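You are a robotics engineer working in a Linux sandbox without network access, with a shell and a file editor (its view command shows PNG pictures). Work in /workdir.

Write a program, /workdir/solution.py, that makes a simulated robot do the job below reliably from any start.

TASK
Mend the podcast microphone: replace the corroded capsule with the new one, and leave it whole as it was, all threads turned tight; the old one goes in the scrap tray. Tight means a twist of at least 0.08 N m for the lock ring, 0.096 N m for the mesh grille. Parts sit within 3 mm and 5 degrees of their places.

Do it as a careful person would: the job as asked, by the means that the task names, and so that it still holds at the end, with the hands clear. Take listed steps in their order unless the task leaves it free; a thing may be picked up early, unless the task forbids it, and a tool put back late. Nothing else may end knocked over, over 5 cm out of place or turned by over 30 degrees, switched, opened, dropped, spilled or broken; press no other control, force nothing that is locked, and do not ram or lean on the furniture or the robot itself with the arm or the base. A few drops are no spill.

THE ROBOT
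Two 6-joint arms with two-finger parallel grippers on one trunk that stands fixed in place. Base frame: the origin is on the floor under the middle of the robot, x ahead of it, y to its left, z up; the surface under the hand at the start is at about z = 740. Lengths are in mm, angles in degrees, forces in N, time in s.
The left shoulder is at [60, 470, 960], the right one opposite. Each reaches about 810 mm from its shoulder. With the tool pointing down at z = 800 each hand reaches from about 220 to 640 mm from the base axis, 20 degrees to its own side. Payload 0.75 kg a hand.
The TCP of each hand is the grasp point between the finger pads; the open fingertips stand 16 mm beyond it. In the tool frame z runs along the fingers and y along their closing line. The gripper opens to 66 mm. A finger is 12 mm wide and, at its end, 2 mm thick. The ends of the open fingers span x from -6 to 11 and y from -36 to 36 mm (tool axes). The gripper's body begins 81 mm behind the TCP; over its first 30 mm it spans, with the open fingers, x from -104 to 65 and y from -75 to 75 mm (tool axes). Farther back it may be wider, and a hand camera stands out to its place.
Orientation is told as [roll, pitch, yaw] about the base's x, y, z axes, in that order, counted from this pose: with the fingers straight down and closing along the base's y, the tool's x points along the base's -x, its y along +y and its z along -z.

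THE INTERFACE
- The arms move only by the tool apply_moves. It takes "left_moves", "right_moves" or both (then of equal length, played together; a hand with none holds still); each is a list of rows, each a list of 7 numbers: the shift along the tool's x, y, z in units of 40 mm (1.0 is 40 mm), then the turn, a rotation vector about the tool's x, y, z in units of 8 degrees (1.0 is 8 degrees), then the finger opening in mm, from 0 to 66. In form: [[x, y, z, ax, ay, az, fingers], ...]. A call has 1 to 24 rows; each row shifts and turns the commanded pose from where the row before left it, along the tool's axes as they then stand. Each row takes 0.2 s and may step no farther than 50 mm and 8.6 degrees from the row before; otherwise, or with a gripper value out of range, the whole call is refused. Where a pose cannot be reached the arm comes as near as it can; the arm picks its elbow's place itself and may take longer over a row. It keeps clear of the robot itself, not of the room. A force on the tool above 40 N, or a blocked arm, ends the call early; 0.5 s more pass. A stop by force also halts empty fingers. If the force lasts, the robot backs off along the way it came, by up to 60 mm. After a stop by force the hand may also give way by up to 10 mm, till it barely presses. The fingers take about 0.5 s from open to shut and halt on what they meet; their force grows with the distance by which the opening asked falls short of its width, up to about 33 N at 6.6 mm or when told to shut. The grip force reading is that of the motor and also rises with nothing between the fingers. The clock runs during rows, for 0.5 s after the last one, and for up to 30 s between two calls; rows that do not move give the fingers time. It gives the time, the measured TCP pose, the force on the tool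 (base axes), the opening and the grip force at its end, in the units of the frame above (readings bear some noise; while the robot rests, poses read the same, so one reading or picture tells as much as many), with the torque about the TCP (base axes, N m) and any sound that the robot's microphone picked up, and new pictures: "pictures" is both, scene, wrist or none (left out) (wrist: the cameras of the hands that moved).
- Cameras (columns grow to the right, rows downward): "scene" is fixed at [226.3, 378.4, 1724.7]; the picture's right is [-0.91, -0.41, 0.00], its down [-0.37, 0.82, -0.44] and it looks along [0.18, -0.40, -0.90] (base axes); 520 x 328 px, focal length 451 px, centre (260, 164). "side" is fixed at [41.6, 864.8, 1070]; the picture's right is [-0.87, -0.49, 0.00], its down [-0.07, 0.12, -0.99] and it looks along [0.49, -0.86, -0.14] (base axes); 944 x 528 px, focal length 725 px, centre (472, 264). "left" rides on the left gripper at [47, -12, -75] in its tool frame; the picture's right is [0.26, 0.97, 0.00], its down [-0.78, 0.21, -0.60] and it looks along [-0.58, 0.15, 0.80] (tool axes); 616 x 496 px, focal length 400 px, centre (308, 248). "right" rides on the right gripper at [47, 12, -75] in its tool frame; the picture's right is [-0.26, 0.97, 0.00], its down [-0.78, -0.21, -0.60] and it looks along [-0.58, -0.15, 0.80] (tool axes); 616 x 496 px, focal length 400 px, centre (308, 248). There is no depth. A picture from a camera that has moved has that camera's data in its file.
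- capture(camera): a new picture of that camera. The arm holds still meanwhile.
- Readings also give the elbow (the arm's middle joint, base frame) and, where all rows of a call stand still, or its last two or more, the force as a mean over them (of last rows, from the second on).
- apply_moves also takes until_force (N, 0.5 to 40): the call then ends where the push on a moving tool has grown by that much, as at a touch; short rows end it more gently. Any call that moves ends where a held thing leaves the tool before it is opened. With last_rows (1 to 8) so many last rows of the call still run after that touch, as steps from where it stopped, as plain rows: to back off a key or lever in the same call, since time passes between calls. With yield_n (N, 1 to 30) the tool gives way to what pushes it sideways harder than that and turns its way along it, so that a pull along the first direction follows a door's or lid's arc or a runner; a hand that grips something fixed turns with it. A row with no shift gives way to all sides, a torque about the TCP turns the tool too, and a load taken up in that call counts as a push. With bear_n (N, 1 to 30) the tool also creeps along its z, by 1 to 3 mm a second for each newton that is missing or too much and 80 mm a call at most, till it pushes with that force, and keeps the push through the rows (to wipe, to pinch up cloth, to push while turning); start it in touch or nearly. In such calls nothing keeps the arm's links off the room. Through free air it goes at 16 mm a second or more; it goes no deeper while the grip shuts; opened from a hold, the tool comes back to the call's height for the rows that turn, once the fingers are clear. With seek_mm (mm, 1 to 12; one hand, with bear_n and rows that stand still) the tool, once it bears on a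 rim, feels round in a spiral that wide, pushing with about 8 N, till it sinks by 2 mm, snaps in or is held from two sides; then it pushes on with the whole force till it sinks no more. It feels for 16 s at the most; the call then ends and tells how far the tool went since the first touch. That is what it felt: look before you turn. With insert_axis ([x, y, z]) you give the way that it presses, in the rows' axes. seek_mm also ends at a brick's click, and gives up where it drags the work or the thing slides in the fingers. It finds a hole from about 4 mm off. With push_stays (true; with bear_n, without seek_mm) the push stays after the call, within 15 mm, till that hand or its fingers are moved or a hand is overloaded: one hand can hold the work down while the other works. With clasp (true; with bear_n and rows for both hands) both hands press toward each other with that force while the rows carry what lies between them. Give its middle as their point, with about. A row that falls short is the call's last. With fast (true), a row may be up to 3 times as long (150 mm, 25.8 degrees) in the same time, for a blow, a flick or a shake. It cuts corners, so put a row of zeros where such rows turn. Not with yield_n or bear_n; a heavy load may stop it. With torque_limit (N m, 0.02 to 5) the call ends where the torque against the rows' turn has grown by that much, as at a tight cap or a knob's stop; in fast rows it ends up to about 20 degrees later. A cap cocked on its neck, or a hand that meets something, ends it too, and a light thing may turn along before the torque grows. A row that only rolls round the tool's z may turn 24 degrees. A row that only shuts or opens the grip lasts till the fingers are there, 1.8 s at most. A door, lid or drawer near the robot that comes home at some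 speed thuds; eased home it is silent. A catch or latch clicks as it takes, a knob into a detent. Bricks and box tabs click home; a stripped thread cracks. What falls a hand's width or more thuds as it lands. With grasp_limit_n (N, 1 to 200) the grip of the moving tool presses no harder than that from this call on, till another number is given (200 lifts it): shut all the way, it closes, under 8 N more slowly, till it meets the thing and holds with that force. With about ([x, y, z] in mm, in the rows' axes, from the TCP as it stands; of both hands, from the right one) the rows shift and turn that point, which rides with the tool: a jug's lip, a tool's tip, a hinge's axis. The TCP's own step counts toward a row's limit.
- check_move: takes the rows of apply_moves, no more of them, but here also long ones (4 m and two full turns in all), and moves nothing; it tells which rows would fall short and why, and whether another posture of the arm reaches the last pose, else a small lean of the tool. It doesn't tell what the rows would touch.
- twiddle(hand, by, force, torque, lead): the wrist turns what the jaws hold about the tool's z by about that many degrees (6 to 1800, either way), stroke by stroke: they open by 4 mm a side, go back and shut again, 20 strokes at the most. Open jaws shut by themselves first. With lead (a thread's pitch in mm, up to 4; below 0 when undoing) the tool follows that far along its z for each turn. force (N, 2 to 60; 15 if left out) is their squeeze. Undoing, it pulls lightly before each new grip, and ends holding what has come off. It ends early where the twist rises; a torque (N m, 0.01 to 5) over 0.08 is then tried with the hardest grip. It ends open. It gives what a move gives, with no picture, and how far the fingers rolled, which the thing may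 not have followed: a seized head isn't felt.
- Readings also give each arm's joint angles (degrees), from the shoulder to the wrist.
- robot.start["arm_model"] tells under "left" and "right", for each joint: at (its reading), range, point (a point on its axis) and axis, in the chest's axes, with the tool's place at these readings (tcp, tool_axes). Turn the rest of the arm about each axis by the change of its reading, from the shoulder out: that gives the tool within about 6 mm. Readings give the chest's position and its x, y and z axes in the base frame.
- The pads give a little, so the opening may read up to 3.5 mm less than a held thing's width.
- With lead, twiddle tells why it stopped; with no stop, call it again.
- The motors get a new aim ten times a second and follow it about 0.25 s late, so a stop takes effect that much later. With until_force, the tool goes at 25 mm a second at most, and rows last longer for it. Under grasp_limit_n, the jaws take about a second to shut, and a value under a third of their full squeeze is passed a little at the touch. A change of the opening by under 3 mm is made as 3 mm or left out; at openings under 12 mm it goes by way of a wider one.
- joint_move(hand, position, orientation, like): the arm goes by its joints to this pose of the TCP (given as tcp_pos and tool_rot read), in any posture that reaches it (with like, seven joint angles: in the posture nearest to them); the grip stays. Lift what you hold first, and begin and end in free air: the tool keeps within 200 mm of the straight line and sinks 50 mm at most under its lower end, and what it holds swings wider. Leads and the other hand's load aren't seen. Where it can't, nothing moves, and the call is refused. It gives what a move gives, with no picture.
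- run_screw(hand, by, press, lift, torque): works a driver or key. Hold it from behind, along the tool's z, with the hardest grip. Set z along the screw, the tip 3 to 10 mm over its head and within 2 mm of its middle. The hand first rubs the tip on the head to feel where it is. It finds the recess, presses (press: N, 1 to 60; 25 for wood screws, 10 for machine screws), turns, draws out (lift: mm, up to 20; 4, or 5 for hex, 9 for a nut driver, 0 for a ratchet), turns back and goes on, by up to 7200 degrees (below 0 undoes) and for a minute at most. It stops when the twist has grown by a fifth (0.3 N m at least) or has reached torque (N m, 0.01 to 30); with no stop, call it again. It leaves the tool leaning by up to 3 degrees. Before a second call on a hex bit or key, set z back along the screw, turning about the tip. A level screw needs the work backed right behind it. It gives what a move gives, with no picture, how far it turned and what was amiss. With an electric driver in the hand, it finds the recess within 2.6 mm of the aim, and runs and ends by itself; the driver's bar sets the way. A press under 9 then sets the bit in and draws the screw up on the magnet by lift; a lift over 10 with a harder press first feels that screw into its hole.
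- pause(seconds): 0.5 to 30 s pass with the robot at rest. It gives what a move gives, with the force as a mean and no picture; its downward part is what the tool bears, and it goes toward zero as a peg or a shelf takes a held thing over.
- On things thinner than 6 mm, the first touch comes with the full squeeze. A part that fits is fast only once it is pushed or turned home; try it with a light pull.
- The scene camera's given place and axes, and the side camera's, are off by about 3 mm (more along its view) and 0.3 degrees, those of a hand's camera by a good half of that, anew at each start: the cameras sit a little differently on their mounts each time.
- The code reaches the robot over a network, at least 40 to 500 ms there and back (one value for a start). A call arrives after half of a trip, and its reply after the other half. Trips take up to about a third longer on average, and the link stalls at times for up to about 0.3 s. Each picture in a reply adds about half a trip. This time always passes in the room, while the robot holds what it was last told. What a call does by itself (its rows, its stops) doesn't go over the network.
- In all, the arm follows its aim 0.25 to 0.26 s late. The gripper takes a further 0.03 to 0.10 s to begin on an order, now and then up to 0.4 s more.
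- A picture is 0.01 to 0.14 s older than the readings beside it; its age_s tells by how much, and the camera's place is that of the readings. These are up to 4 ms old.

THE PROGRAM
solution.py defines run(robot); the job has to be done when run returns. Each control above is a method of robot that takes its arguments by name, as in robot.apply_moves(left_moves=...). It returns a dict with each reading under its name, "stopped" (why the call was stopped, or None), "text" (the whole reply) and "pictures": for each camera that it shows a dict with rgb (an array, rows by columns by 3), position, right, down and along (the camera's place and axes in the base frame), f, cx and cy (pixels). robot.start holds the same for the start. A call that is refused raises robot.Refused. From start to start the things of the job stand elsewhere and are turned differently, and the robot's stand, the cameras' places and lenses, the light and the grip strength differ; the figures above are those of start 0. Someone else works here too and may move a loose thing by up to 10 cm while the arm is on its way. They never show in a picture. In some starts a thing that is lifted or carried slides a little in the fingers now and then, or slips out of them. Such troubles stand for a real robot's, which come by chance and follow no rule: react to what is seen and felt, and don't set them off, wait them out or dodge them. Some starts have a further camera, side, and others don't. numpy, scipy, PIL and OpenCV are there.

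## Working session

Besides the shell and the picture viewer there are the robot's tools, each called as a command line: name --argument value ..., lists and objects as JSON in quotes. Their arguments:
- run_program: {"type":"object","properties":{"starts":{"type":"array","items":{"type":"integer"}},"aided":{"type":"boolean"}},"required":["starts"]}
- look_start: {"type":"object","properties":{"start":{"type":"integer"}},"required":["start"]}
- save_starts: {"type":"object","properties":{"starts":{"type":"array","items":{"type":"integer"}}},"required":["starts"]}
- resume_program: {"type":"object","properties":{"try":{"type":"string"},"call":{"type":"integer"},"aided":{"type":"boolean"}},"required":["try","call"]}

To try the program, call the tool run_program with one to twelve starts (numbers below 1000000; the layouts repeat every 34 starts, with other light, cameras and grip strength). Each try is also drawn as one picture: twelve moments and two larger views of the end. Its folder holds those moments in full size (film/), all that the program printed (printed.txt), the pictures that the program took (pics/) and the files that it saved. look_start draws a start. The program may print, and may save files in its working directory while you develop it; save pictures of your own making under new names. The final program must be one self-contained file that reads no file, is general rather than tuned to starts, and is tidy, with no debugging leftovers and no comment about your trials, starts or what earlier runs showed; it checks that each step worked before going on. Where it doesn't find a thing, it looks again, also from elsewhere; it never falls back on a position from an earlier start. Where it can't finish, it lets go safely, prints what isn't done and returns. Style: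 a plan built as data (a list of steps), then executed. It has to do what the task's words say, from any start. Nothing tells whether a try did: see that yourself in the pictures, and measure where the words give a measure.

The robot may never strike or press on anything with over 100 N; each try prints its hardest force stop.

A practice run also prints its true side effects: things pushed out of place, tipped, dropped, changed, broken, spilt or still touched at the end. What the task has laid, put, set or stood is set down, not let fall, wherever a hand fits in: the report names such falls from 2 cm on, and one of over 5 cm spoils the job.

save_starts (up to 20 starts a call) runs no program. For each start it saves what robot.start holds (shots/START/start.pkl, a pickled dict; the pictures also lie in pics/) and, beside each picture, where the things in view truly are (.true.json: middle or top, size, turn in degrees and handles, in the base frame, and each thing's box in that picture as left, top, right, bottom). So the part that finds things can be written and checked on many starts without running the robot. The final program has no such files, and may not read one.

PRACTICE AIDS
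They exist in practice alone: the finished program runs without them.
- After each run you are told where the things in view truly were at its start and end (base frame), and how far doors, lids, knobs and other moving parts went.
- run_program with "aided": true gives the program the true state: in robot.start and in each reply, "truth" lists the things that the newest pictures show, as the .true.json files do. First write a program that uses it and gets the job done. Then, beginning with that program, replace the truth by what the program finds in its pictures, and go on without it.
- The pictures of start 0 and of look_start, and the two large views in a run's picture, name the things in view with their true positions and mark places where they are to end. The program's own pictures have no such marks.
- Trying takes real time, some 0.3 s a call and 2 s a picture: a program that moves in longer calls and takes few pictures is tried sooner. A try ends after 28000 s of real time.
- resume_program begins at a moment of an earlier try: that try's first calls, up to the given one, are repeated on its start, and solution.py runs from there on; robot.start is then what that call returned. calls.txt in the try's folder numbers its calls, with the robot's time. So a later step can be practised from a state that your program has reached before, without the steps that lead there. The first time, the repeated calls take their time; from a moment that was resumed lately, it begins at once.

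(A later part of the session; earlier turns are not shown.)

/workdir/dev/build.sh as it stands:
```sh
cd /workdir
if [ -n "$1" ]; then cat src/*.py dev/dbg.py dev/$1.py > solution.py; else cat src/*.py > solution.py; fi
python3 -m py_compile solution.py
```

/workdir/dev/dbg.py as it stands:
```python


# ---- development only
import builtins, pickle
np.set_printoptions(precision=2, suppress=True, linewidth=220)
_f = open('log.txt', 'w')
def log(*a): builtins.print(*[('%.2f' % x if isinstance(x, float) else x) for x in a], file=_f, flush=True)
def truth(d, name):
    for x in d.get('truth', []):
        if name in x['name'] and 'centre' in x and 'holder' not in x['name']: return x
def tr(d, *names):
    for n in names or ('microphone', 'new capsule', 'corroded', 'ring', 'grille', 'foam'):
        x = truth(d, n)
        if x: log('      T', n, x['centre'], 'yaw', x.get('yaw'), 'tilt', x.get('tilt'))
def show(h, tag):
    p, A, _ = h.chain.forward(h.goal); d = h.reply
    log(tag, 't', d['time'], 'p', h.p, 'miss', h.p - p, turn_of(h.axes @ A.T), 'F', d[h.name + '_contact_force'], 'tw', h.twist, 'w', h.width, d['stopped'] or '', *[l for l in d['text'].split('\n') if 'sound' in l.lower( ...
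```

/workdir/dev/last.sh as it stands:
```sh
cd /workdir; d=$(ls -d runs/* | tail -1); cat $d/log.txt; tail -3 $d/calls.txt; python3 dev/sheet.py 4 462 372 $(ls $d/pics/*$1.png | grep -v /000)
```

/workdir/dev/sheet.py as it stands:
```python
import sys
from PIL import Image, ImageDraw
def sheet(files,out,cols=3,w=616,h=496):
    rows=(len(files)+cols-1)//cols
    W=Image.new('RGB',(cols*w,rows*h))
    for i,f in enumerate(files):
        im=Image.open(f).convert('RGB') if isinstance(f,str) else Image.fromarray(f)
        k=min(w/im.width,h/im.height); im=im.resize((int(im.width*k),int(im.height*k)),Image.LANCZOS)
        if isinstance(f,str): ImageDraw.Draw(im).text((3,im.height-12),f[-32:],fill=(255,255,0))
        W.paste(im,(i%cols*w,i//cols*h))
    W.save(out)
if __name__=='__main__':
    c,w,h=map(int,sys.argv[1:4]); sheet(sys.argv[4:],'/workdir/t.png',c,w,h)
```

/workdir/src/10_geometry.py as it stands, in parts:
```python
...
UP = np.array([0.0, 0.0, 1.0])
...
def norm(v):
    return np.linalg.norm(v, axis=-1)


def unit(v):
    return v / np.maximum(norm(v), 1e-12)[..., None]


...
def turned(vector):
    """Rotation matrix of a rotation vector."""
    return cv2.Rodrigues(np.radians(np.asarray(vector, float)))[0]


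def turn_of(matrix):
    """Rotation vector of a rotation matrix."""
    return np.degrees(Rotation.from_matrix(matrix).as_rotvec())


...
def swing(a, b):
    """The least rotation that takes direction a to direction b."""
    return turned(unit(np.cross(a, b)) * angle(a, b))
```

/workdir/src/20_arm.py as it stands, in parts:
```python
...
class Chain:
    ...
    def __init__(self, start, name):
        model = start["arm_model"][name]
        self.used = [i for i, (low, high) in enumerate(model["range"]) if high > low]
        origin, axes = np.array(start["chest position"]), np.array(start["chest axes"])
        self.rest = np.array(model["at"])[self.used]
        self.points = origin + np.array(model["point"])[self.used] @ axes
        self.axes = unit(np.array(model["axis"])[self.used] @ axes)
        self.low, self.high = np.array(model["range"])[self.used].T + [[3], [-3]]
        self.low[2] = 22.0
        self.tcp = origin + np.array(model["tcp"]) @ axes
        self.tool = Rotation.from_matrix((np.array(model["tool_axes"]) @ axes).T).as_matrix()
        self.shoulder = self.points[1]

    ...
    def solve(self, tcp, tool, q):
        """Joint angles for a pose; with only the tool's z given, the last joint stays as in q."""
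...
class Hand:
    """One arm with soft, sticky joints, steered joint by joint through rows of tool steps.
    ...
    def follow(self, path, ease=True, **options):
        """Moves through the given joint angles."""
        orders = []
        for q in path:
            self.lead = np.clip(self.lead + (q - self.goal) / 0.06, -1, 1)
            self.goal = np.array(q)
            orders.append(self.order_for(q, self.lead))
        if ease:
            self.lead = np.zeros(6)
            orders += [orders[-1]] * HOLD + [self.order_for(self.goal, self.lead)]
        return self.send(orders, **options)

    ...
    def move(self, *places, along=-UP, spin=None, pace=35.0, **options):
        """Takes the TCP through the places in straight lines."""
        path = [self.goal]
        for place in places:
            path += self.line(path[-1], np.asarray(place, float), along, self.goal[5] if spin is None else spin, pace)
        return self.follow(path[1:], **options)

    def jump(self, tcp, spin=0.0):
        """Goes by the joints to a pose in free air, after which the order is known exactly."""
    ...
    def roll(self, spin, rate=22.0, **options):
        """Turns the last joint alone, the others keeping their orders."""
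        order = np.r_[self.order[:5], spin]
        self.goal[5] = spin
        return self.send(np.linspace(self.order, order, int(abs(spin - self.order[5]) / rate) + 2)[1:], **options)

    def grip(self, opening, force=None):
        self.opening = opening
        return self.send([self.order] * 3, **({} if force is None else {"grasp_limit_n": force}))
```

run_program --starts '[0]' --aided true

```text
start 0: the program ran to its end; ended at 138 s after 91 calls; force stops 0; side effects: none; picture: runs/015_start0/film.png
truly, at the start (base frame, mm): podcast microphone middle [479.0, 156.0, 796.0], turned -60.0 degrees; new capsule middle [294.0, -88.0, 755.0], turned -145.0 degrees; foam windscreen middle [479.0, 156.0, 876.0], turned -60.0 degrees; mesh grille middle [479.0, 156.0, 864.0], turned -60.0 degrees; scrap tray top [502.0, -70.0, 744.0], turned -90.0 degrees; capsule holder middle [362.0, -40.0, 746.0], turned 90.0 degrees; scrap tray middle [502.0, -70.0, 753.0], turned -90.0 degrees; red plug middle [408.0, -425.0, 745.0], turned 90.0 degrees; black keycap middle [362.0, 456.0, 745.0], turned -84.0 degrees
truly, at the end (base frame, mm): podcast microphone middle [479.0, 156.0, 796.0], turned -60.0 degrees; new capsule middle [294.0, -88.0, 755.0], turned -145.0 degrees; foam windscreen middle [479.0, 156.0, 876.0], turned -60.0 degrees; mesh grille middle [479.0, 156.0, 864.0], turned -60.0 degrees; scrap tray top [502.0, -70.0, 744.0], turned -90.0 degrees; capsule holder middle [362.0, -40.0, 746.0], turned 90.0 degrees; scrap tray middle [502.0, -70.0, 753.0], turned -90.0 degrees; red plug middle [408.0, -425.0, 745.0], turned 90.0 degrees; red plug middle [408.0, -465.0, 745.0], turned 90.0 degrees; red patch lead middle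 [524.0, -445.0, 742.0]; leaflet middle [754.0, 153.0, 873.0], turned -88.0 degrees; black keycap middle [362.0, 456.0, 745.0], turned -84.0 degrees; orange keycap middle [422.0, 456.0, 745.0], turned -99.0 degrees
```

```bash
cd /workdir && cat $(ls -d runs/* | tail -1)/log.txt
```

```text
R t 1.80 p [ 301.7 -347.6 1000.8] miss [1.7 2.4 0.8] [-0.18  0.13  0.05] F [4.9, 4.0, 2.1] tw -0.08 w 66.00 
L t 3.40 p [329.3  53.6 983.5] miss [-0.7  3.6  3.5] [0.08 0.05 0.79] F [-7.8, 10.7, -2.8] tw 0.08 w 66.00 
HOLD 0
big mean [ 0.07  0.16 -0.35  0.01 -0.01  0.11 -0.07 -0.11  0.12 -0.02 -0.41 -0.36 -0.   -0.02  0.  ]
big sd   [1.01 1.31 2.74 0.09 0.47 0.44 0.07 0.15 0.07 0.09 0.23 0.28 0.1  0.19 0.  ]
small mean [ 0.02 -0.22  1.19  0.03 -0.09 -0.08 -0.04  0.1   0.01 -0.1  -0.25 -0.17 -0.    0.08  0.  ]
small sd   [1.91 1.38 1.83 0.24 0.32 0.3  0.07 0.12 0.04 0.22 0.21 0.26 0.08 0.14 0.  ]
HOLD 1
big mean [-0.38  0.54  0.06  0.   -0.14  0.23  0.03 -0.1  -0.04  0.06 -0.05 -0.01 -0.01  0.03  0.  ]
big sd   [1.38 1.07 0.92 0.12 0.3  0.45 0.09 0.28 0.04 0.1  0.33 0.51 0.1  0.3  0.  ]
small mean [ 0.02  0.28 -0.59 -0.03  0.02  0.09  0.03 -0.08 -0.05 -0.09 -0.09  0.02  0.03  0.09  0.  ]
small sd   [0.81 1.55 1.16 0.15 0.19 0.28 0.08 0.24 0.05 0.12 0.17 0.3  0.08 0.24 0.  ]
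HOLD 3
big mean [-0.87  0.94  0.11  0.02 -0.15  0.24  0.02  0.05  0.02  0.01  0.05 -0.03  0.02  0.02  0.  ]
big sd   [0.75 0.64 0.91 0.09 0.15 0.15 0.08 0.17 0.04 0.1  0.21 0.28 0.08 0.17 0.  ]
small mean [ 0.18 -0.39 -0.58 -0.01  0.12 -0.09  0.05 -0.04 -0.04 -0.04  0.05  0.08  0.05  0.05  0.  ]
small sd   [0.96 0.78 0.7  0.1  0.16 0.21 0.09 0.14 0.1  0.09 0.19 0.21 0.09 0.14 0.  ]
still t 95.30 p [331.5  45.2 878.3] miss [-0.56 -0.93 -1.22] [ 0.03  0.14 -0.07] F [2.1, -3.8, 0.3] tw 0.05 w 66.00 
still t 96.50 p [331.5  45.2 878.4] miss [-0.56 -0.93 -1.12] [ 0.03  0.14 -0.07] F [1.2, -3.2, -0.6] tw 0.06 w 66.00 
still t 97.80 p [331.6  45.3 878.4] miss [-0.46 -0.83 -1.12] [ 0.03  0.14 -0.07] F [1.1, -4.1, -1.4] tw 0.06 w 66.00 
still t 99.10 p [331.6  45.3 878.5] miss [-0.46 -0.83 -1.02] [ 0.03  0.14 -0.07] F [1.1, -3.8, -0.9] tw 0.08 w 66.00 
still t 100.40 p [331.6  45.3 878.5] miss [-0.46 -0.83 -1.02] [-0.05  0.08 -0.07] F [1.3, -2.5, 0.5] tw 0.07 w 66.00 
still t 101.60 p [331.7  45.3 878.6] miss [-0.36 -0.83 -0.92] [-0.05  0.08 -0.07] F [1.4, -3.3, -0.1] tw 0.05 w 66.00 
roll t 103.70 p [331.8  45.5 878.7] miss [-0.21 -0.74 -0.82] [-0.06  0.08 -0.57] F [0.8, 0.7, -1.6] tw -0.11 w 66.00 
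roll t 107.00 p [331.7  45.7 879.2] miss [-0.25 -0.47 -0.32] [0.09 0.11 0.63] F [-0.4, 0.2, -1.2] tw 0.07 w 66.00 
roll t 110.30 p [332.4  44.5 879. ] miss [ 0.39 -1.74 -0.52] [-0.3  -0.07 -0.57] F [6.3, -8.1, 0.2] tw -0.05 w 66.00 
roll t 113.60 p [332.   46.  879.1] miss [ 0.05 -0.17 -0.42] [0.07 0.01 0.73] F [-0.5, 0.3, -0.8] tw 0.07 w 66.00 
roll t 116.80 p [332.3  45.2 879.4] miss [ 0.29 -1.04 -0.12] [-0.2  -0.09 -0.37] F [0.0, 0.0, -1.2] tw -0.08 w 66.00 
roll t 120.10 p [332.6  44.9 879.4] miss [ 0.65 -1.27 -0.12] [-0.28 -0.22  0.83] F [2.9, -5.0, -0.9] tw 0.06 w 66.00 
j2 t 123.40 p [331.5  45.9 878.1] miss [-0.47 -0.36 -0.45] [-0.15  0.02 -0.27] F [-1.8, 3.9, 0.4] tw -0.09 w 66.00 
j2 t 124.30 p [331.1  46.3 876.4] miss [-0.79 -0.09 -1.19] [ 0.1   0.18 -0.17] F [-3.3, 4.2, 1.1] tw -0.10 w 66.00 
j2 t 125.20 p [331.   46.7 874.1] miss [-0.8   0.17 -2.52] [ 0.17  0.23 -0.17] F [-4.1, 7.0, 1.9] tw -0.07 w 66.00 
j2 t 126.00 p [331.5  45.8 874.3] miss [-0.22 -0.86 -1.35] [-0.17  0.01 -0.17] F [-0.3, 0.8, 1.2] tw -0.07 w 66.00 
j2 t 126.90 p [331.5  45.8 874.1] miss [-0.13 -1.   -0.59] [-0.26 -0.05 -0.17] F [0.0, 0.5, 2.1] tw -0.03 w 66.00 
j2 t 127.80 p [330.5  47.6 871.5] miss [-1.04  0.66 -2.22] [ 0.32  0.32 -0.16] F [-5.6, 8.6, 0.0] tw -0.09 w 66.00 
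j2 t 128.70 p [330.9  47.1 871.4] miss [-0.55  0.02 -1.36] [ 0.06  0.15 -0.16] F [0.2, 1.6, 2.1] tw -0.12 w 66.00 
j2 t 129.60 p [331.4  46.5 871.2] miss [ 0.04 -0.72 -0.59] [-0.21 -0.01 -0.06] F [1.4, -1.8, 2.5] tw -0.11 w 66.00 
j2 t 130.50 p [330.4  47.7 868.3] miss [-0.87  0.34 -2.53] [ 0.29  0.31 -0.06] F [-5.3, 7.0, 0.0] tw 0.04 w 66.00 
j2 t 131.50 p [330.4  47.7 868.2] miss [-0.77  0.19 -1.67] [ 0.2   0.25 -0.06] F [-2.9, 3.0, 1.1] tw -0.00 w 66.00 
j2 t 132.40 p [330.6  47.5 868.2] miss [-0.48 -0.15 -0.7 ] [ 0.02  0.13 -0.06] F [-1.6, 2.1, 2.4] tw 0.01 w 66.00 
j2 t 133.20 p [330.9  47.1 868. ] miss [-0.08 -0.7   0.06] [-0.24 -0.03 -0.06] F [-0.3, 0.4, 3.0] tw -0.03 w 66.00 
still t 134.50 p [331.   47.1 867.8] miss [ 0.02 -0.7  -0.14] [-0.24 -0.03 -0.06] F [0.0, -0.4, 1.8] tw -0.01 w 66.00 
still t 135.80 p [330.9  47.2 867.6] miss [-0.08 -0.6  -0.34] [-0.24 -0.03 -0.06] F [-0.3, -1.2, 1.9] tw 0.01 w 66.00 
still t 137.00 p [330.6  47.3 867.3] miss [-0.38 -0.5  -0.64] [-0.16  0.02 -0.06] F [0.2, 0.2, 1.2] tw 0.01 w 66.00 
still t 138.30 p [330.5  47.4 867. ] miss [-0.48 -0.4  -0.94] [-0.16  0.02 -0.06] F [0.0, -0.2, 2.8] tw 0.01 w 66.00 
```

```bash
cd /workdir && sed -i 's/\[orders\[-1\]\] \* HOLD/[orders[-1]] * 3/' src/20_arm.py && cat > src/30_vision.py <<'EOF'
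# ---------------------------------------------------------------- vision

ROUND = np.array([[np.cos(a), np.sin(a), 0.0] for a in np.linspace(0, 2 * np.pi, 120, endpoint=False)])
FINGER = np.array([[x, y, z] for z, xs, ys in ((17.5, (-2.5, 8), (0, 2)), (-46, (-18, 23), (0, 16)))
                   for x in xs for y in ys], float)


class View:
    """A picture with its camera's place, and a mask of what is not hidden by the hand."""

    def __init__(self, picture, shift=0.0):
        self.centre = np.array(picture["position"], float) + shift
        self.axes = np.array([picture["right"], picture["down"], picture["along"]], float)
        self.f, self.middle = picture["f"], np.array([picture["cx"], picture["cy"]]) - 0.5
        self.rgb = np.asarray(picture["rgb"], np.uint8)
        self.tone = cv2.GaussianBlur(np.sqrt(self.rgb.astype(np.float32) + 8) * 16, (0, 0), 0.7)
        self.free = np.zeros(self.rgb.shape[:2], np.uint8)
        self.free[2:-2, 2:-2] = 1

    def project(self, points):
        local = (points - self.centre) @ self.axes.T
        return local[..., :2] / np.maximum(local[..., 2:], 5) * self.f + self.middle

    def at(self, pixels, z):
        """Where the pixels' rays meet the level z."""
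        slope = (np.asarray(pixels, float) - self.middle) / self.f
        rays = slope @ self.axes[:2] + self.axes[2]
        return self.centre + rays * ((z - self.centre[2]) / np.minimum(rays[..., 2:], -1e-3))

    def pick(self, image, pixels):
        index = np.round(pixels).astype(int)
        return image[index[..., 1].clip(0, image.shape[0] - 1), index[..., 0].clip(0, image.shape[1] - 1)]

    def sees(self, pixels):
        return self.pick(self.free, pixels) > 0

    def cover(self, points, margin=0):
        """Mask of the pixels that the convex hull of the points covers."""
        mask = np.zeros_like(self.free)
        hull = cv2.convexHull(self.project(points).round().astype(np.int32))
        cv2.fillConvexPoly(mask, hull, 1)
        if margin:
            cv2.polylines(mask, [hull], True, int(margin > 0), 2 * abs(margin))
        return mask > 0

    def hide(self, points, margin):
        self.free[self.cover(points, margin)] = 0


def lathe(profile, origin=0.0, axis=UP):
    """Points on the circles (radius, height) around an axis."""
    return origin + np.concatenate([ROUND * r + UP * z for r, z in profile]) @ swing(UP, axis).T


def along_curve(points, pixels, gap, keep=None):
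    """Points gap pixels apart on a closed curve, with their outward normals in the picture."""
    steps = np.roll(pixels, -1, 0) - pixels
    lengths = norm(steps) + 1e-9
    ends = np.r_[0, np.cumsum(lengths)]
    at = np.arange(0, ends[-1], max(gap, ends[-1] / 400))
    i = np.searchsorted(ends, at, "right") - 1
    share = ((at - ends[i]) / lengths[i])[:, None]
    found = points[i] * (1 - share) + np.roll(points, -1, 0)[i] * share
    normals = steps[i][:, ::-1] * [1, -1] / lengths[i, None]
    normals *= np.sign((normals * (pixels[i] - pixels.mean(0))).sum())
    return (found, normals) if keep is None else (found[keep[i]], normals[keep[i]])


def outline(view, shape, origin, axis, gap):
    """The visible edges of a shape: points in its own frame, and their normals in the picture.

    A shape lists convex turned pieces from the bottom up. Each has a profile and creases
    (radius, height, side), which show on the near side (1), the far side (-1) or all round (0).
    """
    frame = swing(UP, axis)
    eye = frame.T @ (view.centre - origin)
    points, normals, covers, tags = [], [], [], []
    for k, (profile, creases) in reversed(list(enumerate(shape))):
        ring = lathe(profile)
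        pixels = view.project(origin + ring @ frame.T)
        hull = cv2.convexHull(pixels.astype(np.float32), returnPoints=False)[:, 0]
        rim = pixels[hull]
        sides = unit((np.roll(rim, -1, 0) - rim)[:, ::-1] * [1, -1])
        sides *= np.sign((sides * (rim - rim.mean(0))).sum())
        own = sides, (sides * rim).sum(1)
        curves = [along_curve(ring[hull], rim, gap)]
        for r, z, side in creases:
            circle = ROUND * r + UP * z
            curves.append(along_curve(circle, view.project(origin + circle @ frame.T), gap,
                                      side * (ROUND @ eye - r) >= 0))
        for is_crease, (curve, across) in enumerate(curves):
            pixels = view.project(origin + curve @ frame.T)
            shown = np.ones(len(curve), bool)
            for other, offsets in covers:
                shown &= (pixels @ other.T - offsets).max(1) > 1.5
            if is_crease:
                shown &= (pixels @ own[0].T - own[1]).max(1) < -2
            points.append(curve[shown])
            normals.append(across[shown])
            tags.append(np.full(shown.sum(), 10 * k + is_crease))  # DEV
        covers.append(own)
    outline.tags = np.concatenate(tags)  # DEV
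    return np.concatenate(points), np.concatenate(normals)


class Match:
    """Lays a shape's outline on a picture's edges, shifting it and tilting it about a pivot.

    spread is how far the guess may be off: three shifts and two tilts. score is the share of
    the outline that ends on an edge.
    """

    def __init__(self, view, shape, origin, axis, pivot, spread):
        self.view, self.shape, self.spread = view, shape, np.array(spread, float)
        self.guess = origin, axis, pivot
        self.score, self.change, self.doubt = 0.0, np.zeros(5), self.spread
        self.dev = None  # DEV
        for change in self.candidates():
            score, change, doubt = self.refine(change)
            if score > self.score:
                self.score, self.change, self.doubt = score, change, doubt
                self.dev = self.last  # DEV
        self.origin, self.axis = self.pose(self.change)

    def pose(self, change):
        origin, axis, pivot = self.guess
        tilt = turned([change[3], change[4], 0])
        return pivot + tilt @ (origin - pivot) + change[:3], tilt @ axis

    def edges(self, change, gap):
        """The outline's pixels and normals, and how the pixels move with the five unknowns."""
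        origin, axis = self.pose(change)
        points, normals = outline(self.view, self.shape, origin, axis, gap)
        self.local = points  # DEV
        points = origin + points @ swing(UP, axis).T
        arms = points - self.guess[2] - change[:3]
        pixels = self.view.project(points)
        moves = [*np.eye(3), *(np.radians(np.cross(about, arms)) for about in np.eye(3)[:2])]
        return pixels, normals, np.stack([(self.view.project(points + m / 100) - pixels) * 100 for m in moves], -1)

    def candidates(self, count=4):
        """A few distinct poses that fit roughly, found by a random search on blurred edge maps."""
        view = self.view
        pixels, normals, motion = self.edges(np.zeros(5), 5.0)
        gx, gy = cv2.Sobel(view.tone, -1, 1, 0) / 8, cv2.Sobel(view.tone, -1, 0, 1) / 8
        xx, xy, yy = (gx * gx).sum(2), (gx * gy).sum(2), (gy * gy).sum(2)
        maps = []
        for c, s in ROUND[:60:6, :2].astype(np.float32):
            across = np.maximum(c * c * xx + 2 * c * s * xy + s * s * yy, 0)
            edge = ((np.sqrt(across) - 1.5 * np.sqrt(abs(xx + yy - across)) - 2) / 10).clip(0, 1) * view.free
            maps.append(np.where(view.free, cv2.GaussianBlur(cv2.dilate(edge, np.ones((3, 3))), (0, 0), 2), 0.2))
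        maps = np.array(maps)
        way = np.round(np.arctan2(normals[:, 1], normals[:, 0]) / np.pi * len(maps)).astype(int) % len(maps)

        def best_first(changes):
            index = (pixels + (changes @ motion.reshape(-1, 5).T).reshape(len(changes), -1, 2)).round().astype(int)
            hits = maps[way, index[..., 1].clip(0, maps.shape[1] - 1), index[..., 0].clip(0, maps.shape[2] - 1)]
            return changes[np.argsort(0.003 * ((changes / self.spread) ** 2).sum(1) - hits.mean(1))]

        random = np.random.default_rng(0)
        changes = np.r_[np.zeros((1, 5)), random.normal(size=(4000, 5)) * self.spread * 1.2]
        for scale in (0.3, 0.12):
            changes = best_first(changes)[:40]
            changes = np.r_[changes, np.repeat(changes, 30, 0) + random.normal(size=(1200, 5)) * self.spread * scale]
        changes, slopes = best_first(changes), (motion * normals[:, :, None]).sum(1)
        while count and len(changes):
            yield changes[0]
            changes, count = changes[abs((changes - changes[0]) @ slopes.T).mean(1) > 3], count - 1

    def nearest_edges(self, pixels, normals, reach):
        """For each outline pixel, the distance to the best edge along its normal and that edge's weight."""
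        steps = np.arange(-reach - 1, reach + 1.25, 0.5)
        grid = pixels[:, None] + steps[None, :, None] * normals[:, None]
        tangents = (normals[:, ::-1] * [1, -1])[:, None]
        tone = sum(cv2.remap(self.view.tone, (grid + k * tangents).astype(np.float32), None, cv2.INTER_LINEAR,
                             borderMode=cv2.BORDER_REPLICATE) for k in (-1.2, 0, 1.2)) / 3
        slope = norm(tone[:, 2:] - tone[:, :-2]) * self.view.sees(grid[:, 1:-1])
        before, here, after, steps = slope[:, :-2], slope[:, 1:-1], slope[:, 2:], steps[2:-2]
        peaks = here * ((here >= before) & (here > after)) * np.exp(-0.5 * (steps / reach) ** 2)
        best = np.arange(len(pixels)), peaks.argmax(1)
        before, here, after = before[best], here[best] * (peaks[best] > 0), after[best]
        between = ((after - before) / np.maximum(2 * here - before - after, 1e-3)).clip(-1, 1)
        return steps[best[1]] + 0.25 * between, (here / 8).clip(0, 1) ** 2

    def refine(self, change):
        change = np.array(change)
        for reach in (8, 5, 3, 2, 2):
            pixels, normals, motion = self.edges(change, 3.0)
            shown = self.view.sees(pixels)
            if shown.sum() < 12:
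                return 0.0, change, self.spread
            pixels, normals, slopes = pixels[shown], normals[shown], (motion * normals[:, :, None]).sum(1)[shown]
            gaps, strength = self.nearest_edges(pixels, normals, reach)
            step = np.zeros(5)
            for width in (1, 0.8, 0.6, 0.4, 0.3, 0.3):
                weights = strength / (1 + ((gaps - slopes @ step) / (reach * width)) ** 2) ** 2 / 4
                normal = slopes.T @ (slopes * weights[:, None]) + np.diag(self.spread ** -2)
                step = np.linalg.solve(normal, slopes.T @ (weights * gaps) - change / self.spread ** 2)
            change += step
        good = strength * (abs(gaps - slopes @ step) < 1)
        self.last = dict(U=pixels, N=normals, e=gaps - slopes @ step, good=good, w=strength, K=outline.tags[shown], P=self.local[shown])  # DEV
        return good.mean(), change, np.sqrt(np.diag(np.linalg.inv(normal)))


EOF
cat > src/35_shapes.py <<'EOF'
BASE = [([(54, 1), (54, 8), (52, 10)], [])]
BODY = [([(20.5, 12), (20.5, 95)], [])]
THREAD = [([(18, 95), (18, 103)], [])]
RING = [([(16.5, 105), (16.5, 119)], [])]
HEAD = [([(9.3, 119), (9.3, 135)], [])]
GRILLE = [([(20.5, 95), (20.5, 147), (15, 153)], [])]
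FOAM = [([(26, 107), (27.5, 109), (27.5, 153), (26.6, 157.6), (24, 161.5), (20.1, 164.1), (15.5, 165)], [])]
EOF
cat >> dev/dbg.py <<'EOF'
def draw(v, ms, k=2):
    im = cv2.resize(v.rgb, None, fx=k, fy=k, interpolation=cv2.INTER_CUBIC)
    for m in ms:
        if m.dev:
            for u, g in zip(m.dev['U'], m.dev['good']): cv2.circle(im, tuple(((u + .5) * k - .5).round().astype(int).tolist()), 1, (0, 255, 0) if g > .4 else (255, 0, 255), -1)
    return im
CT=np.array([47.2,-12.6,-75.2]);CA=np.array([[.256,.9667,0],[-.7759,.2054,-.5965],[-.5766,.1528,.8026]])
def pview(h):
    d=h.robot.capture(camera=h.name); h.truth=d; v=View(d['pictures'][h.name]); R=v.axes.T@CA
    log('   cam in tool',R.T@(v.centre-h.p)); v.centre=h.p+R@CT; v.p,v.R=h.p,R
    for sg in (-1,1): v.hide(v.p+((FINGER+[0,h.width/2,0])*[1,sg,1])@R.T,7)
    return v
def plook(h,shape,o,E,sig=(5,5,5,2.5,2.5)):
    v=pview(h); p=v.p; m=Match(v,shape,p+E.T@(o-p),E.T@UP,p,sig); E=swing(m.axis,UP); o=p+E@(m.origin-p)
    log('look',o,turn_of(E),float(m.score),m.doubt); return o,E
def pside(h,*n): tr(h.robot.capture(camera='side'),*n)
def paim(h,p,E,tol=.8,spin=None):
    h.move(p,along=-E.T@UP,spin=spin,pace=10)
    for i in range(6):
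        e=h.p-p
        if norm(e[:2])<tol and abs(e[2])<1.5: break
        d=h.goal-h.q; h.bias-=.3*d; g=h.goal.copy(); h.goal=h.q.copy(); h.follow([g])
    show(h,'aim%d'%i)
EOF
cat > dev/p2.py <<'EOF'
def run(robot):
    L=Hand(robot,'left'); M=BASE+BODY+THREAD+RING+HEAD
    o=np.array([484.6,158.5,738.]);E=turned([.5,-1.8,0])
    L.move(L.p+UP*60); L.jump(o+UP*230,50)
    paim(L,o+UP*165,E,2); o,E=plook(L,M,o,E)
    paim(L,o+UP*135,E,2,spin=135); o,E=plook(L,M,o,E)
    paim(L,o+UP*124,E); o,E=plook(L,M,o,E); paim(L,o+UP*124,E); pside(L,'micro','ring','corroded')
    for k in range(4):
        L.grip(0,15); show(L,'grip')
        if k==0:
            pview(L)
            for i in range(8): L.roll(L.goal[5]-5); show(L,'roll')
        L.roll(-135,12); show(L,'stroke'); pview(L); tr(L.truth,'micro','ring','corroded')
        L.grip(50); L.roll(135); o,E=plook(L,M,o,E,(3,3,3,.5,.5)); tr(L.truth,'micro','ring','corroded'); paim(L,o+UP*(124+.75*k),E)
    L.grip(0,15)
    for i in range(5):
        L.move(o+UP*(130+i*8),along=-E.T@UP,pace=2); show(L,'lift'); pview(L); tr(L.truth,'micro','ring','corroded')
    pside(L)
EOF
sh dev/build.sh p2
```

```text
(no output)
```

resume_program --try "010_start0" --call 141 --aided true

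```text
start 0: the program ran to its end; ended at 327 s after 88 calls; force stops 0; side effects: mic ring is still touched; picture: runs/016_start0/film.png
truly, at the start (base frame, mm): podcast microphone middle [479.0, 156.0, 796.0], turned -60.0 degrees; new capsule middle [294.0, -88.0, 755.0], turned -145.0 degrees; foam windscreen middle [479.0, 156.0, 876.0], turned -60.0 degrees; mesh grille middle [479.0, 156.0, 864.0], turned -60.0 degrees; scrap tray top [502.0, -70.0, 744.0], turned -90.0 degrees; capsule holder middle [362.0, -40.0, 746.0], turned 90.0 degrees; scrap tray middle [502.0, -70.0, 753.0], turned -90.0 degrees; red plug middle [408.0, -425.0, 745.0], turned 90.0 degrees; black keycap middle [362.0, 456.0, 745.0], turned -84.0 degrees
truly, at the end (base frame, mm): podcast microphone middle [487.0, 177.0, 808.0], turned 127.0 degrees; new capsule middle [294.0, -88.0, 755.0], turned -145.0 degrees; foam windscreen middle [337.0, 267.0, 769.0], turned -62.0 degrees; lock ring middle [473.0, 174.0, 861.0], turned 127.0 degrees; mesh grille middle [346.0, 118.0, 769.0], turned 43.0 degrees; corroded capsule middle [470.0, 173.0, 868.0], turned 126.0 degrees; scrap tray top [502.0, -70.0, 744.0], turned -90.0 degrees; leaflet middle [754.0, 153.0, 873.0], turned -88.0 degrees; scrap tray middle [502.0, -70.0, 753.0], turned -90.0 degrees; capsule holder middle [362.0, -40.0, 746.0], turned 90.0 degrees; red plug middle [408.0, -425.0, 745.0], turned 90.0 degrees; jog wheel middle [542.0, 450.0, 748.0], turned 90.0 degrees; red plug middle [408.0, -465.0, 745.0], turned 90.0 degrees; red patch lead middle [524.0, -445.0, 742.0]; purple keycap middle [362.0, 508.0, 745.0], turned -92.0 degrees; red keycap middle [362.0, 560.0, 745.0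], turned -94.0 degrees
```

```bash
cd /workdir && sh dev/last.sh left
```

```text
aim1 t 189.20 p [484.6 156.8 903.3] miss [ 0.  -1.7  0.3] [-0.1 -0.3 -0.2] F [1.1, -0.3, -0.6] tw 0.08 w 66.00 
   cam in tool [ 47.28 -11.2  -75.3 ]
look [485.67 158.2  738.82] [ 0.52 -1.92  0.  ] 0.72 [0.21 0.19 0.41 0.09 0.11]
aim1 t 195.40 p [485.4 158.6 875.3] miss [-0.27  0.4   1.48] [-0.02  0.02 -0.11] F [-4.7, 2.6, -0.4] tw 0.03 w 66.00 
   cam in tool [ 46.29 -12.66 -75.03]
look [484.56 159.03 739.28] [ 0.53 -2.12  0.  ] 0.68 [0.12 0.15 0.32 0.1  0.08]
aim1 t 199.30 p [485.1 158.7 863.7] miss [ 0.54 -0.33  0.42] [ 0.09 -0.17 -0.05] F [1.1, -2.1, -1.3] tw 0.03 w 66.00 
   cam in tool [ 45.78 -12.88 -75.32]
look [484.3  158.7  739.32] [ 0.57 -2.08  0.  ] 0.64 [0.1  0.12 0.26 0.1  0.07]
aim2 t 204.80 p [484.8 158.9 864.7] miss [0.5  0.2  1.38] [ 0.03 -0.15 -0.01] F [-0.9, 0.6, -0.2] tw 0.05 w 66.00 
      T micro [484.0, 155.0, 796.0] yaw -47.00 tilt 0
      T ring [484.0, 155.0, 852.0] yaw -47.00 tilt 0
      T corroded [485.0, 155.0, 859.0] yaw -46.00 tilt 0
grip t 208.10 p [484.6 158.8 864.8] miss [0.3  0.1  1.48] [ 0.11 -0.03 -0.01] F [-3.1, 1.6, -0.1] tw 0.04 w 32.30 
   cam in tool [ 45.89 -12.81 -75.1 ]
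roll t 209.80 p [484.7 158.2 864.5] miss [ 0.4  -0.5   1.18] [ 0.   -0.12  0.19] F [-1.2, 0.0, -0.3] tw 0.06 w 31.60 
roll t 210.80 p [484.8 158.2 864.5] miss [ 0.49 -0.5   1.18] [-0.02 -0.07  0.68] F [0.8, -1.6, -0.5] tw 0.33 w 31.60 
roll t 211.60 p [484.8 158.3 864.5] miss [ 0.49 -0.4   1.18] [ 0.04 -0.12  0.78] F [-0.6, -1.3, 1.2] tw 0.37 w 31.80 
roll t 212.50 p [484.4 158.3 864.6] miss [ 0.08 -0.4   1.28] [ 0.02 -0.04  0.68] F [-5.1, 2.3, 0.3] tw 0.37 w 32.00 
roll t 213.40 p [484.1 158.  864.6] miss [-0.23 -0.7   1.28] [0.01 0.06 0.78] F [-5.7, 1.9, 0.5] tw 0.31 w 32.20 
roll t 214.30 p [483.3 156.8 864.7] miss [-1.03 -1.9   1.38] [-0.12  0.11  0.57] F [0.7, -1.8, -0.4] tw 0.12 w 32.20 
roll t 215.20 p [482.1 155.8 864.8] miss [-2.24 -2.9   1.48] [-0.15  0.16  0.27] F [-1.4, -0.3, 0.3] tw 0.17 w 31.60 
roll t 216.00 p [481.5 154.7 864.7] miss [-2.84 -4.    1.38] [-0.18  0.23  0.37] F [-0.9, -2.7, 2.3] tw 0.25 w 31.40 
stroke t 218.80 p [484.1 160.7 867.8] miss [ 0. -0.  0.] [-0. -0. -0.] F [4.4, -1.5, 2.1] tw 0.02 w 0.00 stopped in row 8 (left hand): the held thing left the tool; the commanded pose is now the measured one
   cam in tool [ 47.38 -11.34 -75.21]
      T micro [497.0, 153.0, 804.0] yaw -62.00 tilt 10
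      T ring [503.0, 146.0, 859.0] yaw -62.00 tilt 10
      T corroded [504.0, 145.0, 866.0] yaw -61.00 tilt 10
   cam in tool [ 45.69 -12.77 -75.34]
look [490.36 166.42 739.34] [ 0.54 -2.22  0.  ] 0.65 [0.11 0.16 0.3  0.12 0.07]
      T micro [490.0, 162.0, 796.0] yaw -64.00 tilt 0
      T ring [490.0, 162.0, 852.0] yaw -64.00 tilt 0
      T corroded [490.0, 162.0, 859.0] yaw -62.00 tilt 0
aim5 t 234.70 p [491.6 166.8 864.6] miss [1.24 0.38 1.26] [-0.05 -0.19  0.12] F [-6.7, 5.4, -3.0] tw -0.04 w 49.70 
grip t 237.00 p [490.5 166.7 865.2] miss [0.14 0.28 1.86] [-0.01  0.12  0.12] F [-7.1, 5.3, -0.5] tw 0.02 w 31.90 
stroke t 240.90 p [498.6 180.2 867.3] miss [ 0. -0. -0.] [ 0. -0.  0.] F [4.2, -2.1, 2.4] tw -0.04 w 0.00 stopped in row 14 (left hand): the held thing left the tool; the commanded pose is now the measured one
   cam in tool [ 48.   -11.58 -75.3 ]
      T micro [510.0, 161.0, 798.0] yaw -111.00 tilt 1
      T ring [511.0, 160.0, 853.0] yaw -111.00 tilt 2
      T corroded [511.0, 160.0, 861.0] yaw -109.00 tilt 1
   cam in tool [ 45.82 -12.78 -75.47]
look [488.65 164.48 739.9 ] [ 0.62 -2.18  0.  ] 0.09 [0.23 0.68 1.16 0.32 0.29]
      T micro [513.0, 169.0, 803.0] yaw -104.00 tilt 8
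      T ring [514.0, 177.0, 858.0] yaw -104.00 tilt 8
      T corroded [514.0, 178.0, 865.0] yaw -102.00 tilt 8
aim5 t 257.40 p [485.6 153.5 871.8] miss [ -3.05 -10.98   7.15] [-0.97 -0.84 -1.02] F [0.0, -8.0, 8.4] tw -0.17 w 49.90 
grip t 261.00 p [497.3 167.8 876.3] miss [ 8.65  3.32 11.65] [-0.86 -1.34  0.68] F [6.4, -8.3, 10.7] tw -0.09 w 0.00 
stroke t 266.50 p [488.3 172.7 871.1] miss [-0.32  8.31  6.45] [0.61 0.74 1.34] F [-10.8, 3.7, 10.7] tw 0.08 w 0.00 
   cam in tool [ 47.69 -13.68 -75.52]
      T micro [506.0, 164.0, 803.0] yaw -128.00 tilt 9
      T ring [513.0, 160.0, 858.0] yaw -128.00 tilt 9
      T corroded [514.0, 160.0, 866.0] yaw -126.00 tilt 9
   cam in tool [ 45.79 -12.53 -75.14]
look [497.12 176.92 739.  ] [ 0.41 -2.09  0.  ] 0.63 [0.09 0.11 0.27 0.09 0.07]
      T micro [497.0, 173.0, 796.0] yaw -134.00 tilt 0
      T ring [497.0, 173.0, 852.0] yaw -134.00 tilt 0
      T corroded [496.0, 173.0, 859.0] yaw -136.00 tilt 0
aim5 t 284.20 p [497.8 179.  863.6] miss [ 0.68  2.08 -0.9 ] [0.   0.28 0.4 ] F [0.6, -0.2, 0.1] tw -0.02 w 50.50 
grip t 286.50 p [496.8 177.9 863.4] miss [-0.32  0.98 -1.1 ] [0.04 0.08 0.2 ] F [7.6, -4.5, 0.8] tw 0.04 w 32.20 
stroke t 293.00 p [492.2 174.8 866.2] miss [ 0. -0. -0.] [-0. -0. -0.] F [4.0, -3.7, 1.0] tw 0.01 w 0.00 stopped in row 23 (left hand): the held thing left the tool; the commanded pose is now the measured one
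   cam in tool [ 47.28 -13.39 -75.25]
      T micro [512.0, 181.0, 801.0] yaw 143.00 tilt 6
      T ring [517.0, 180.0, 857.0] yaw 144.00 tilt 6
      T corroded [518.0, 180.0, 864.0] yaw 142.00 tilt 6
   cam in tool [ 45.95 -12.74 -75.1 ]
look [497.83 169.57 735.6 ] [ 0.44 -2.02  0.  ] 0.13 [0.29 0.31 0.74 0.42 0.28]
      T micro [479.0, 175.0, 812.0] yaw 133.00 tilt 24
      T ring [459.0, 166.0, 863.0] yaw 133.00 tilt 24
      T corroded [456.0, 165.0, 869.0] yaw 132.00 tilt 24
aim5 t 310.50 p [502.9 171.3 872.2] miss [ 5.07  1.73 10.35] [-0.66 -1.12  0.54] F [6.3, 2.0, 19.9] tw -0.04 w 48.70 
lift t 315.30 p [497.7 171.8 867.1] miss [-0.13  2.23  1.5 ] [ 0.19 -0.33  0.05] F [6.7, 2.4, 13.0] tw -0.09 w 0.00 
   cam in tool [ 46.27 -12.97 -75.19]
      T micro [488.0, 172.0, 808.0] yaw 129.00 tilt 17
      T ring [474.0, 164.0, 862.0] yaw 130.00 tilt 17
      T corroded [472.0, 162.0, 869.0] yaw 129.00 tilt 17
lift t 318.00 p [493.1 168.7 868.6] miss [-4.73 -0.87 -5.  ] [ 0.51  0.65 -0.31] F [-3.5, 6.6, 7.9] tw 0.03 w 0.00 
   cam in tool [ 46.01 -12.86 -75.21]
      T micro [486.0, 171.0, 810.0] yaw 129.00 tilt 19
      T ring [470.0, 161.0, 862.0] yaw 129.00 tilt 19
      T corroded [468.0, 160.0, 869.0] yaw 129.00 tilt 19
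lift t 320.70 p [490.8 166.9 870.9] miss [ -7.03  -2.67 -10.7 ] [ 0.59  1.28 -0.37] F [2.0, 2.7, 3.7] tw -0.09 w 0.00 
   cam in tool [ 46.04 -12.79 -75.08]
      T micro [485.0, 170.0, 810.0] yaw 128.00 tilt 20
      T ring [468.0, 161.0, 862.0] yaw 128.00 tilt 20
      T corroded [466.0, 160.0, 869.0] yaw 127.00 tilt 20
lift t 323.50 p [488.6 165.6 874.6] miss [ -9.23  -3.97 -15.  ] [ 0.91  1.74 -0.73] F [4.9, 1.0, 2.6] tw -0.05 w 0.00 
   cam in tool [ 46.06 -12.63 -74.96]
      T micro [484.0, 173.0, 810.0] yaw 127.00 tilt 19
      T ring [467.0, 167.0, 862.0] yaw 127.00 tilt 19
      T corroded [464.0, 167.0, 869.0] yaw 127.00 tilt 19
lift t 326.20 p [488.1 164.4 880.3] miss [ -9.73  -5.17 -17.3 ] [ 0.97  1.96 -0.8 ] F [8.7, -3.6, 1.8] tw -0.06 w 0.00 
   cam in tool [ 45.84 -12.78 -75.03]
      T micro [487.0, 177.0, 808.0] yaw 127.00 tilt 16
      T ring [473.0, 174.0, 861.0] yaw 127.00 tilt 16
      T corroded [470.0, 173.0, 868.0] yaw 126.00 tilt 16
      T microphone [487.0, 177.0, 808.0] yaw 127.00 tilt 16
      T new capsule [294.0, -88.0, 755.0] yaw -145.00 tilt 0
      T corroded [470.0, 173.0, 868.0] yaw 126.00 tilt 16
      T ring [473.0, 174.0, 861.0] yaw 127.00 tilt 16
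      T grille [346.0, 118.0, 769.0] yaw 43.00 tilt 0
      T foam [337.0, 267.0, 769.0] yaw -62.00 tilt 0
227 326.2 s apply_moves
228 326.4 s capture
229 326.6 s capture
```

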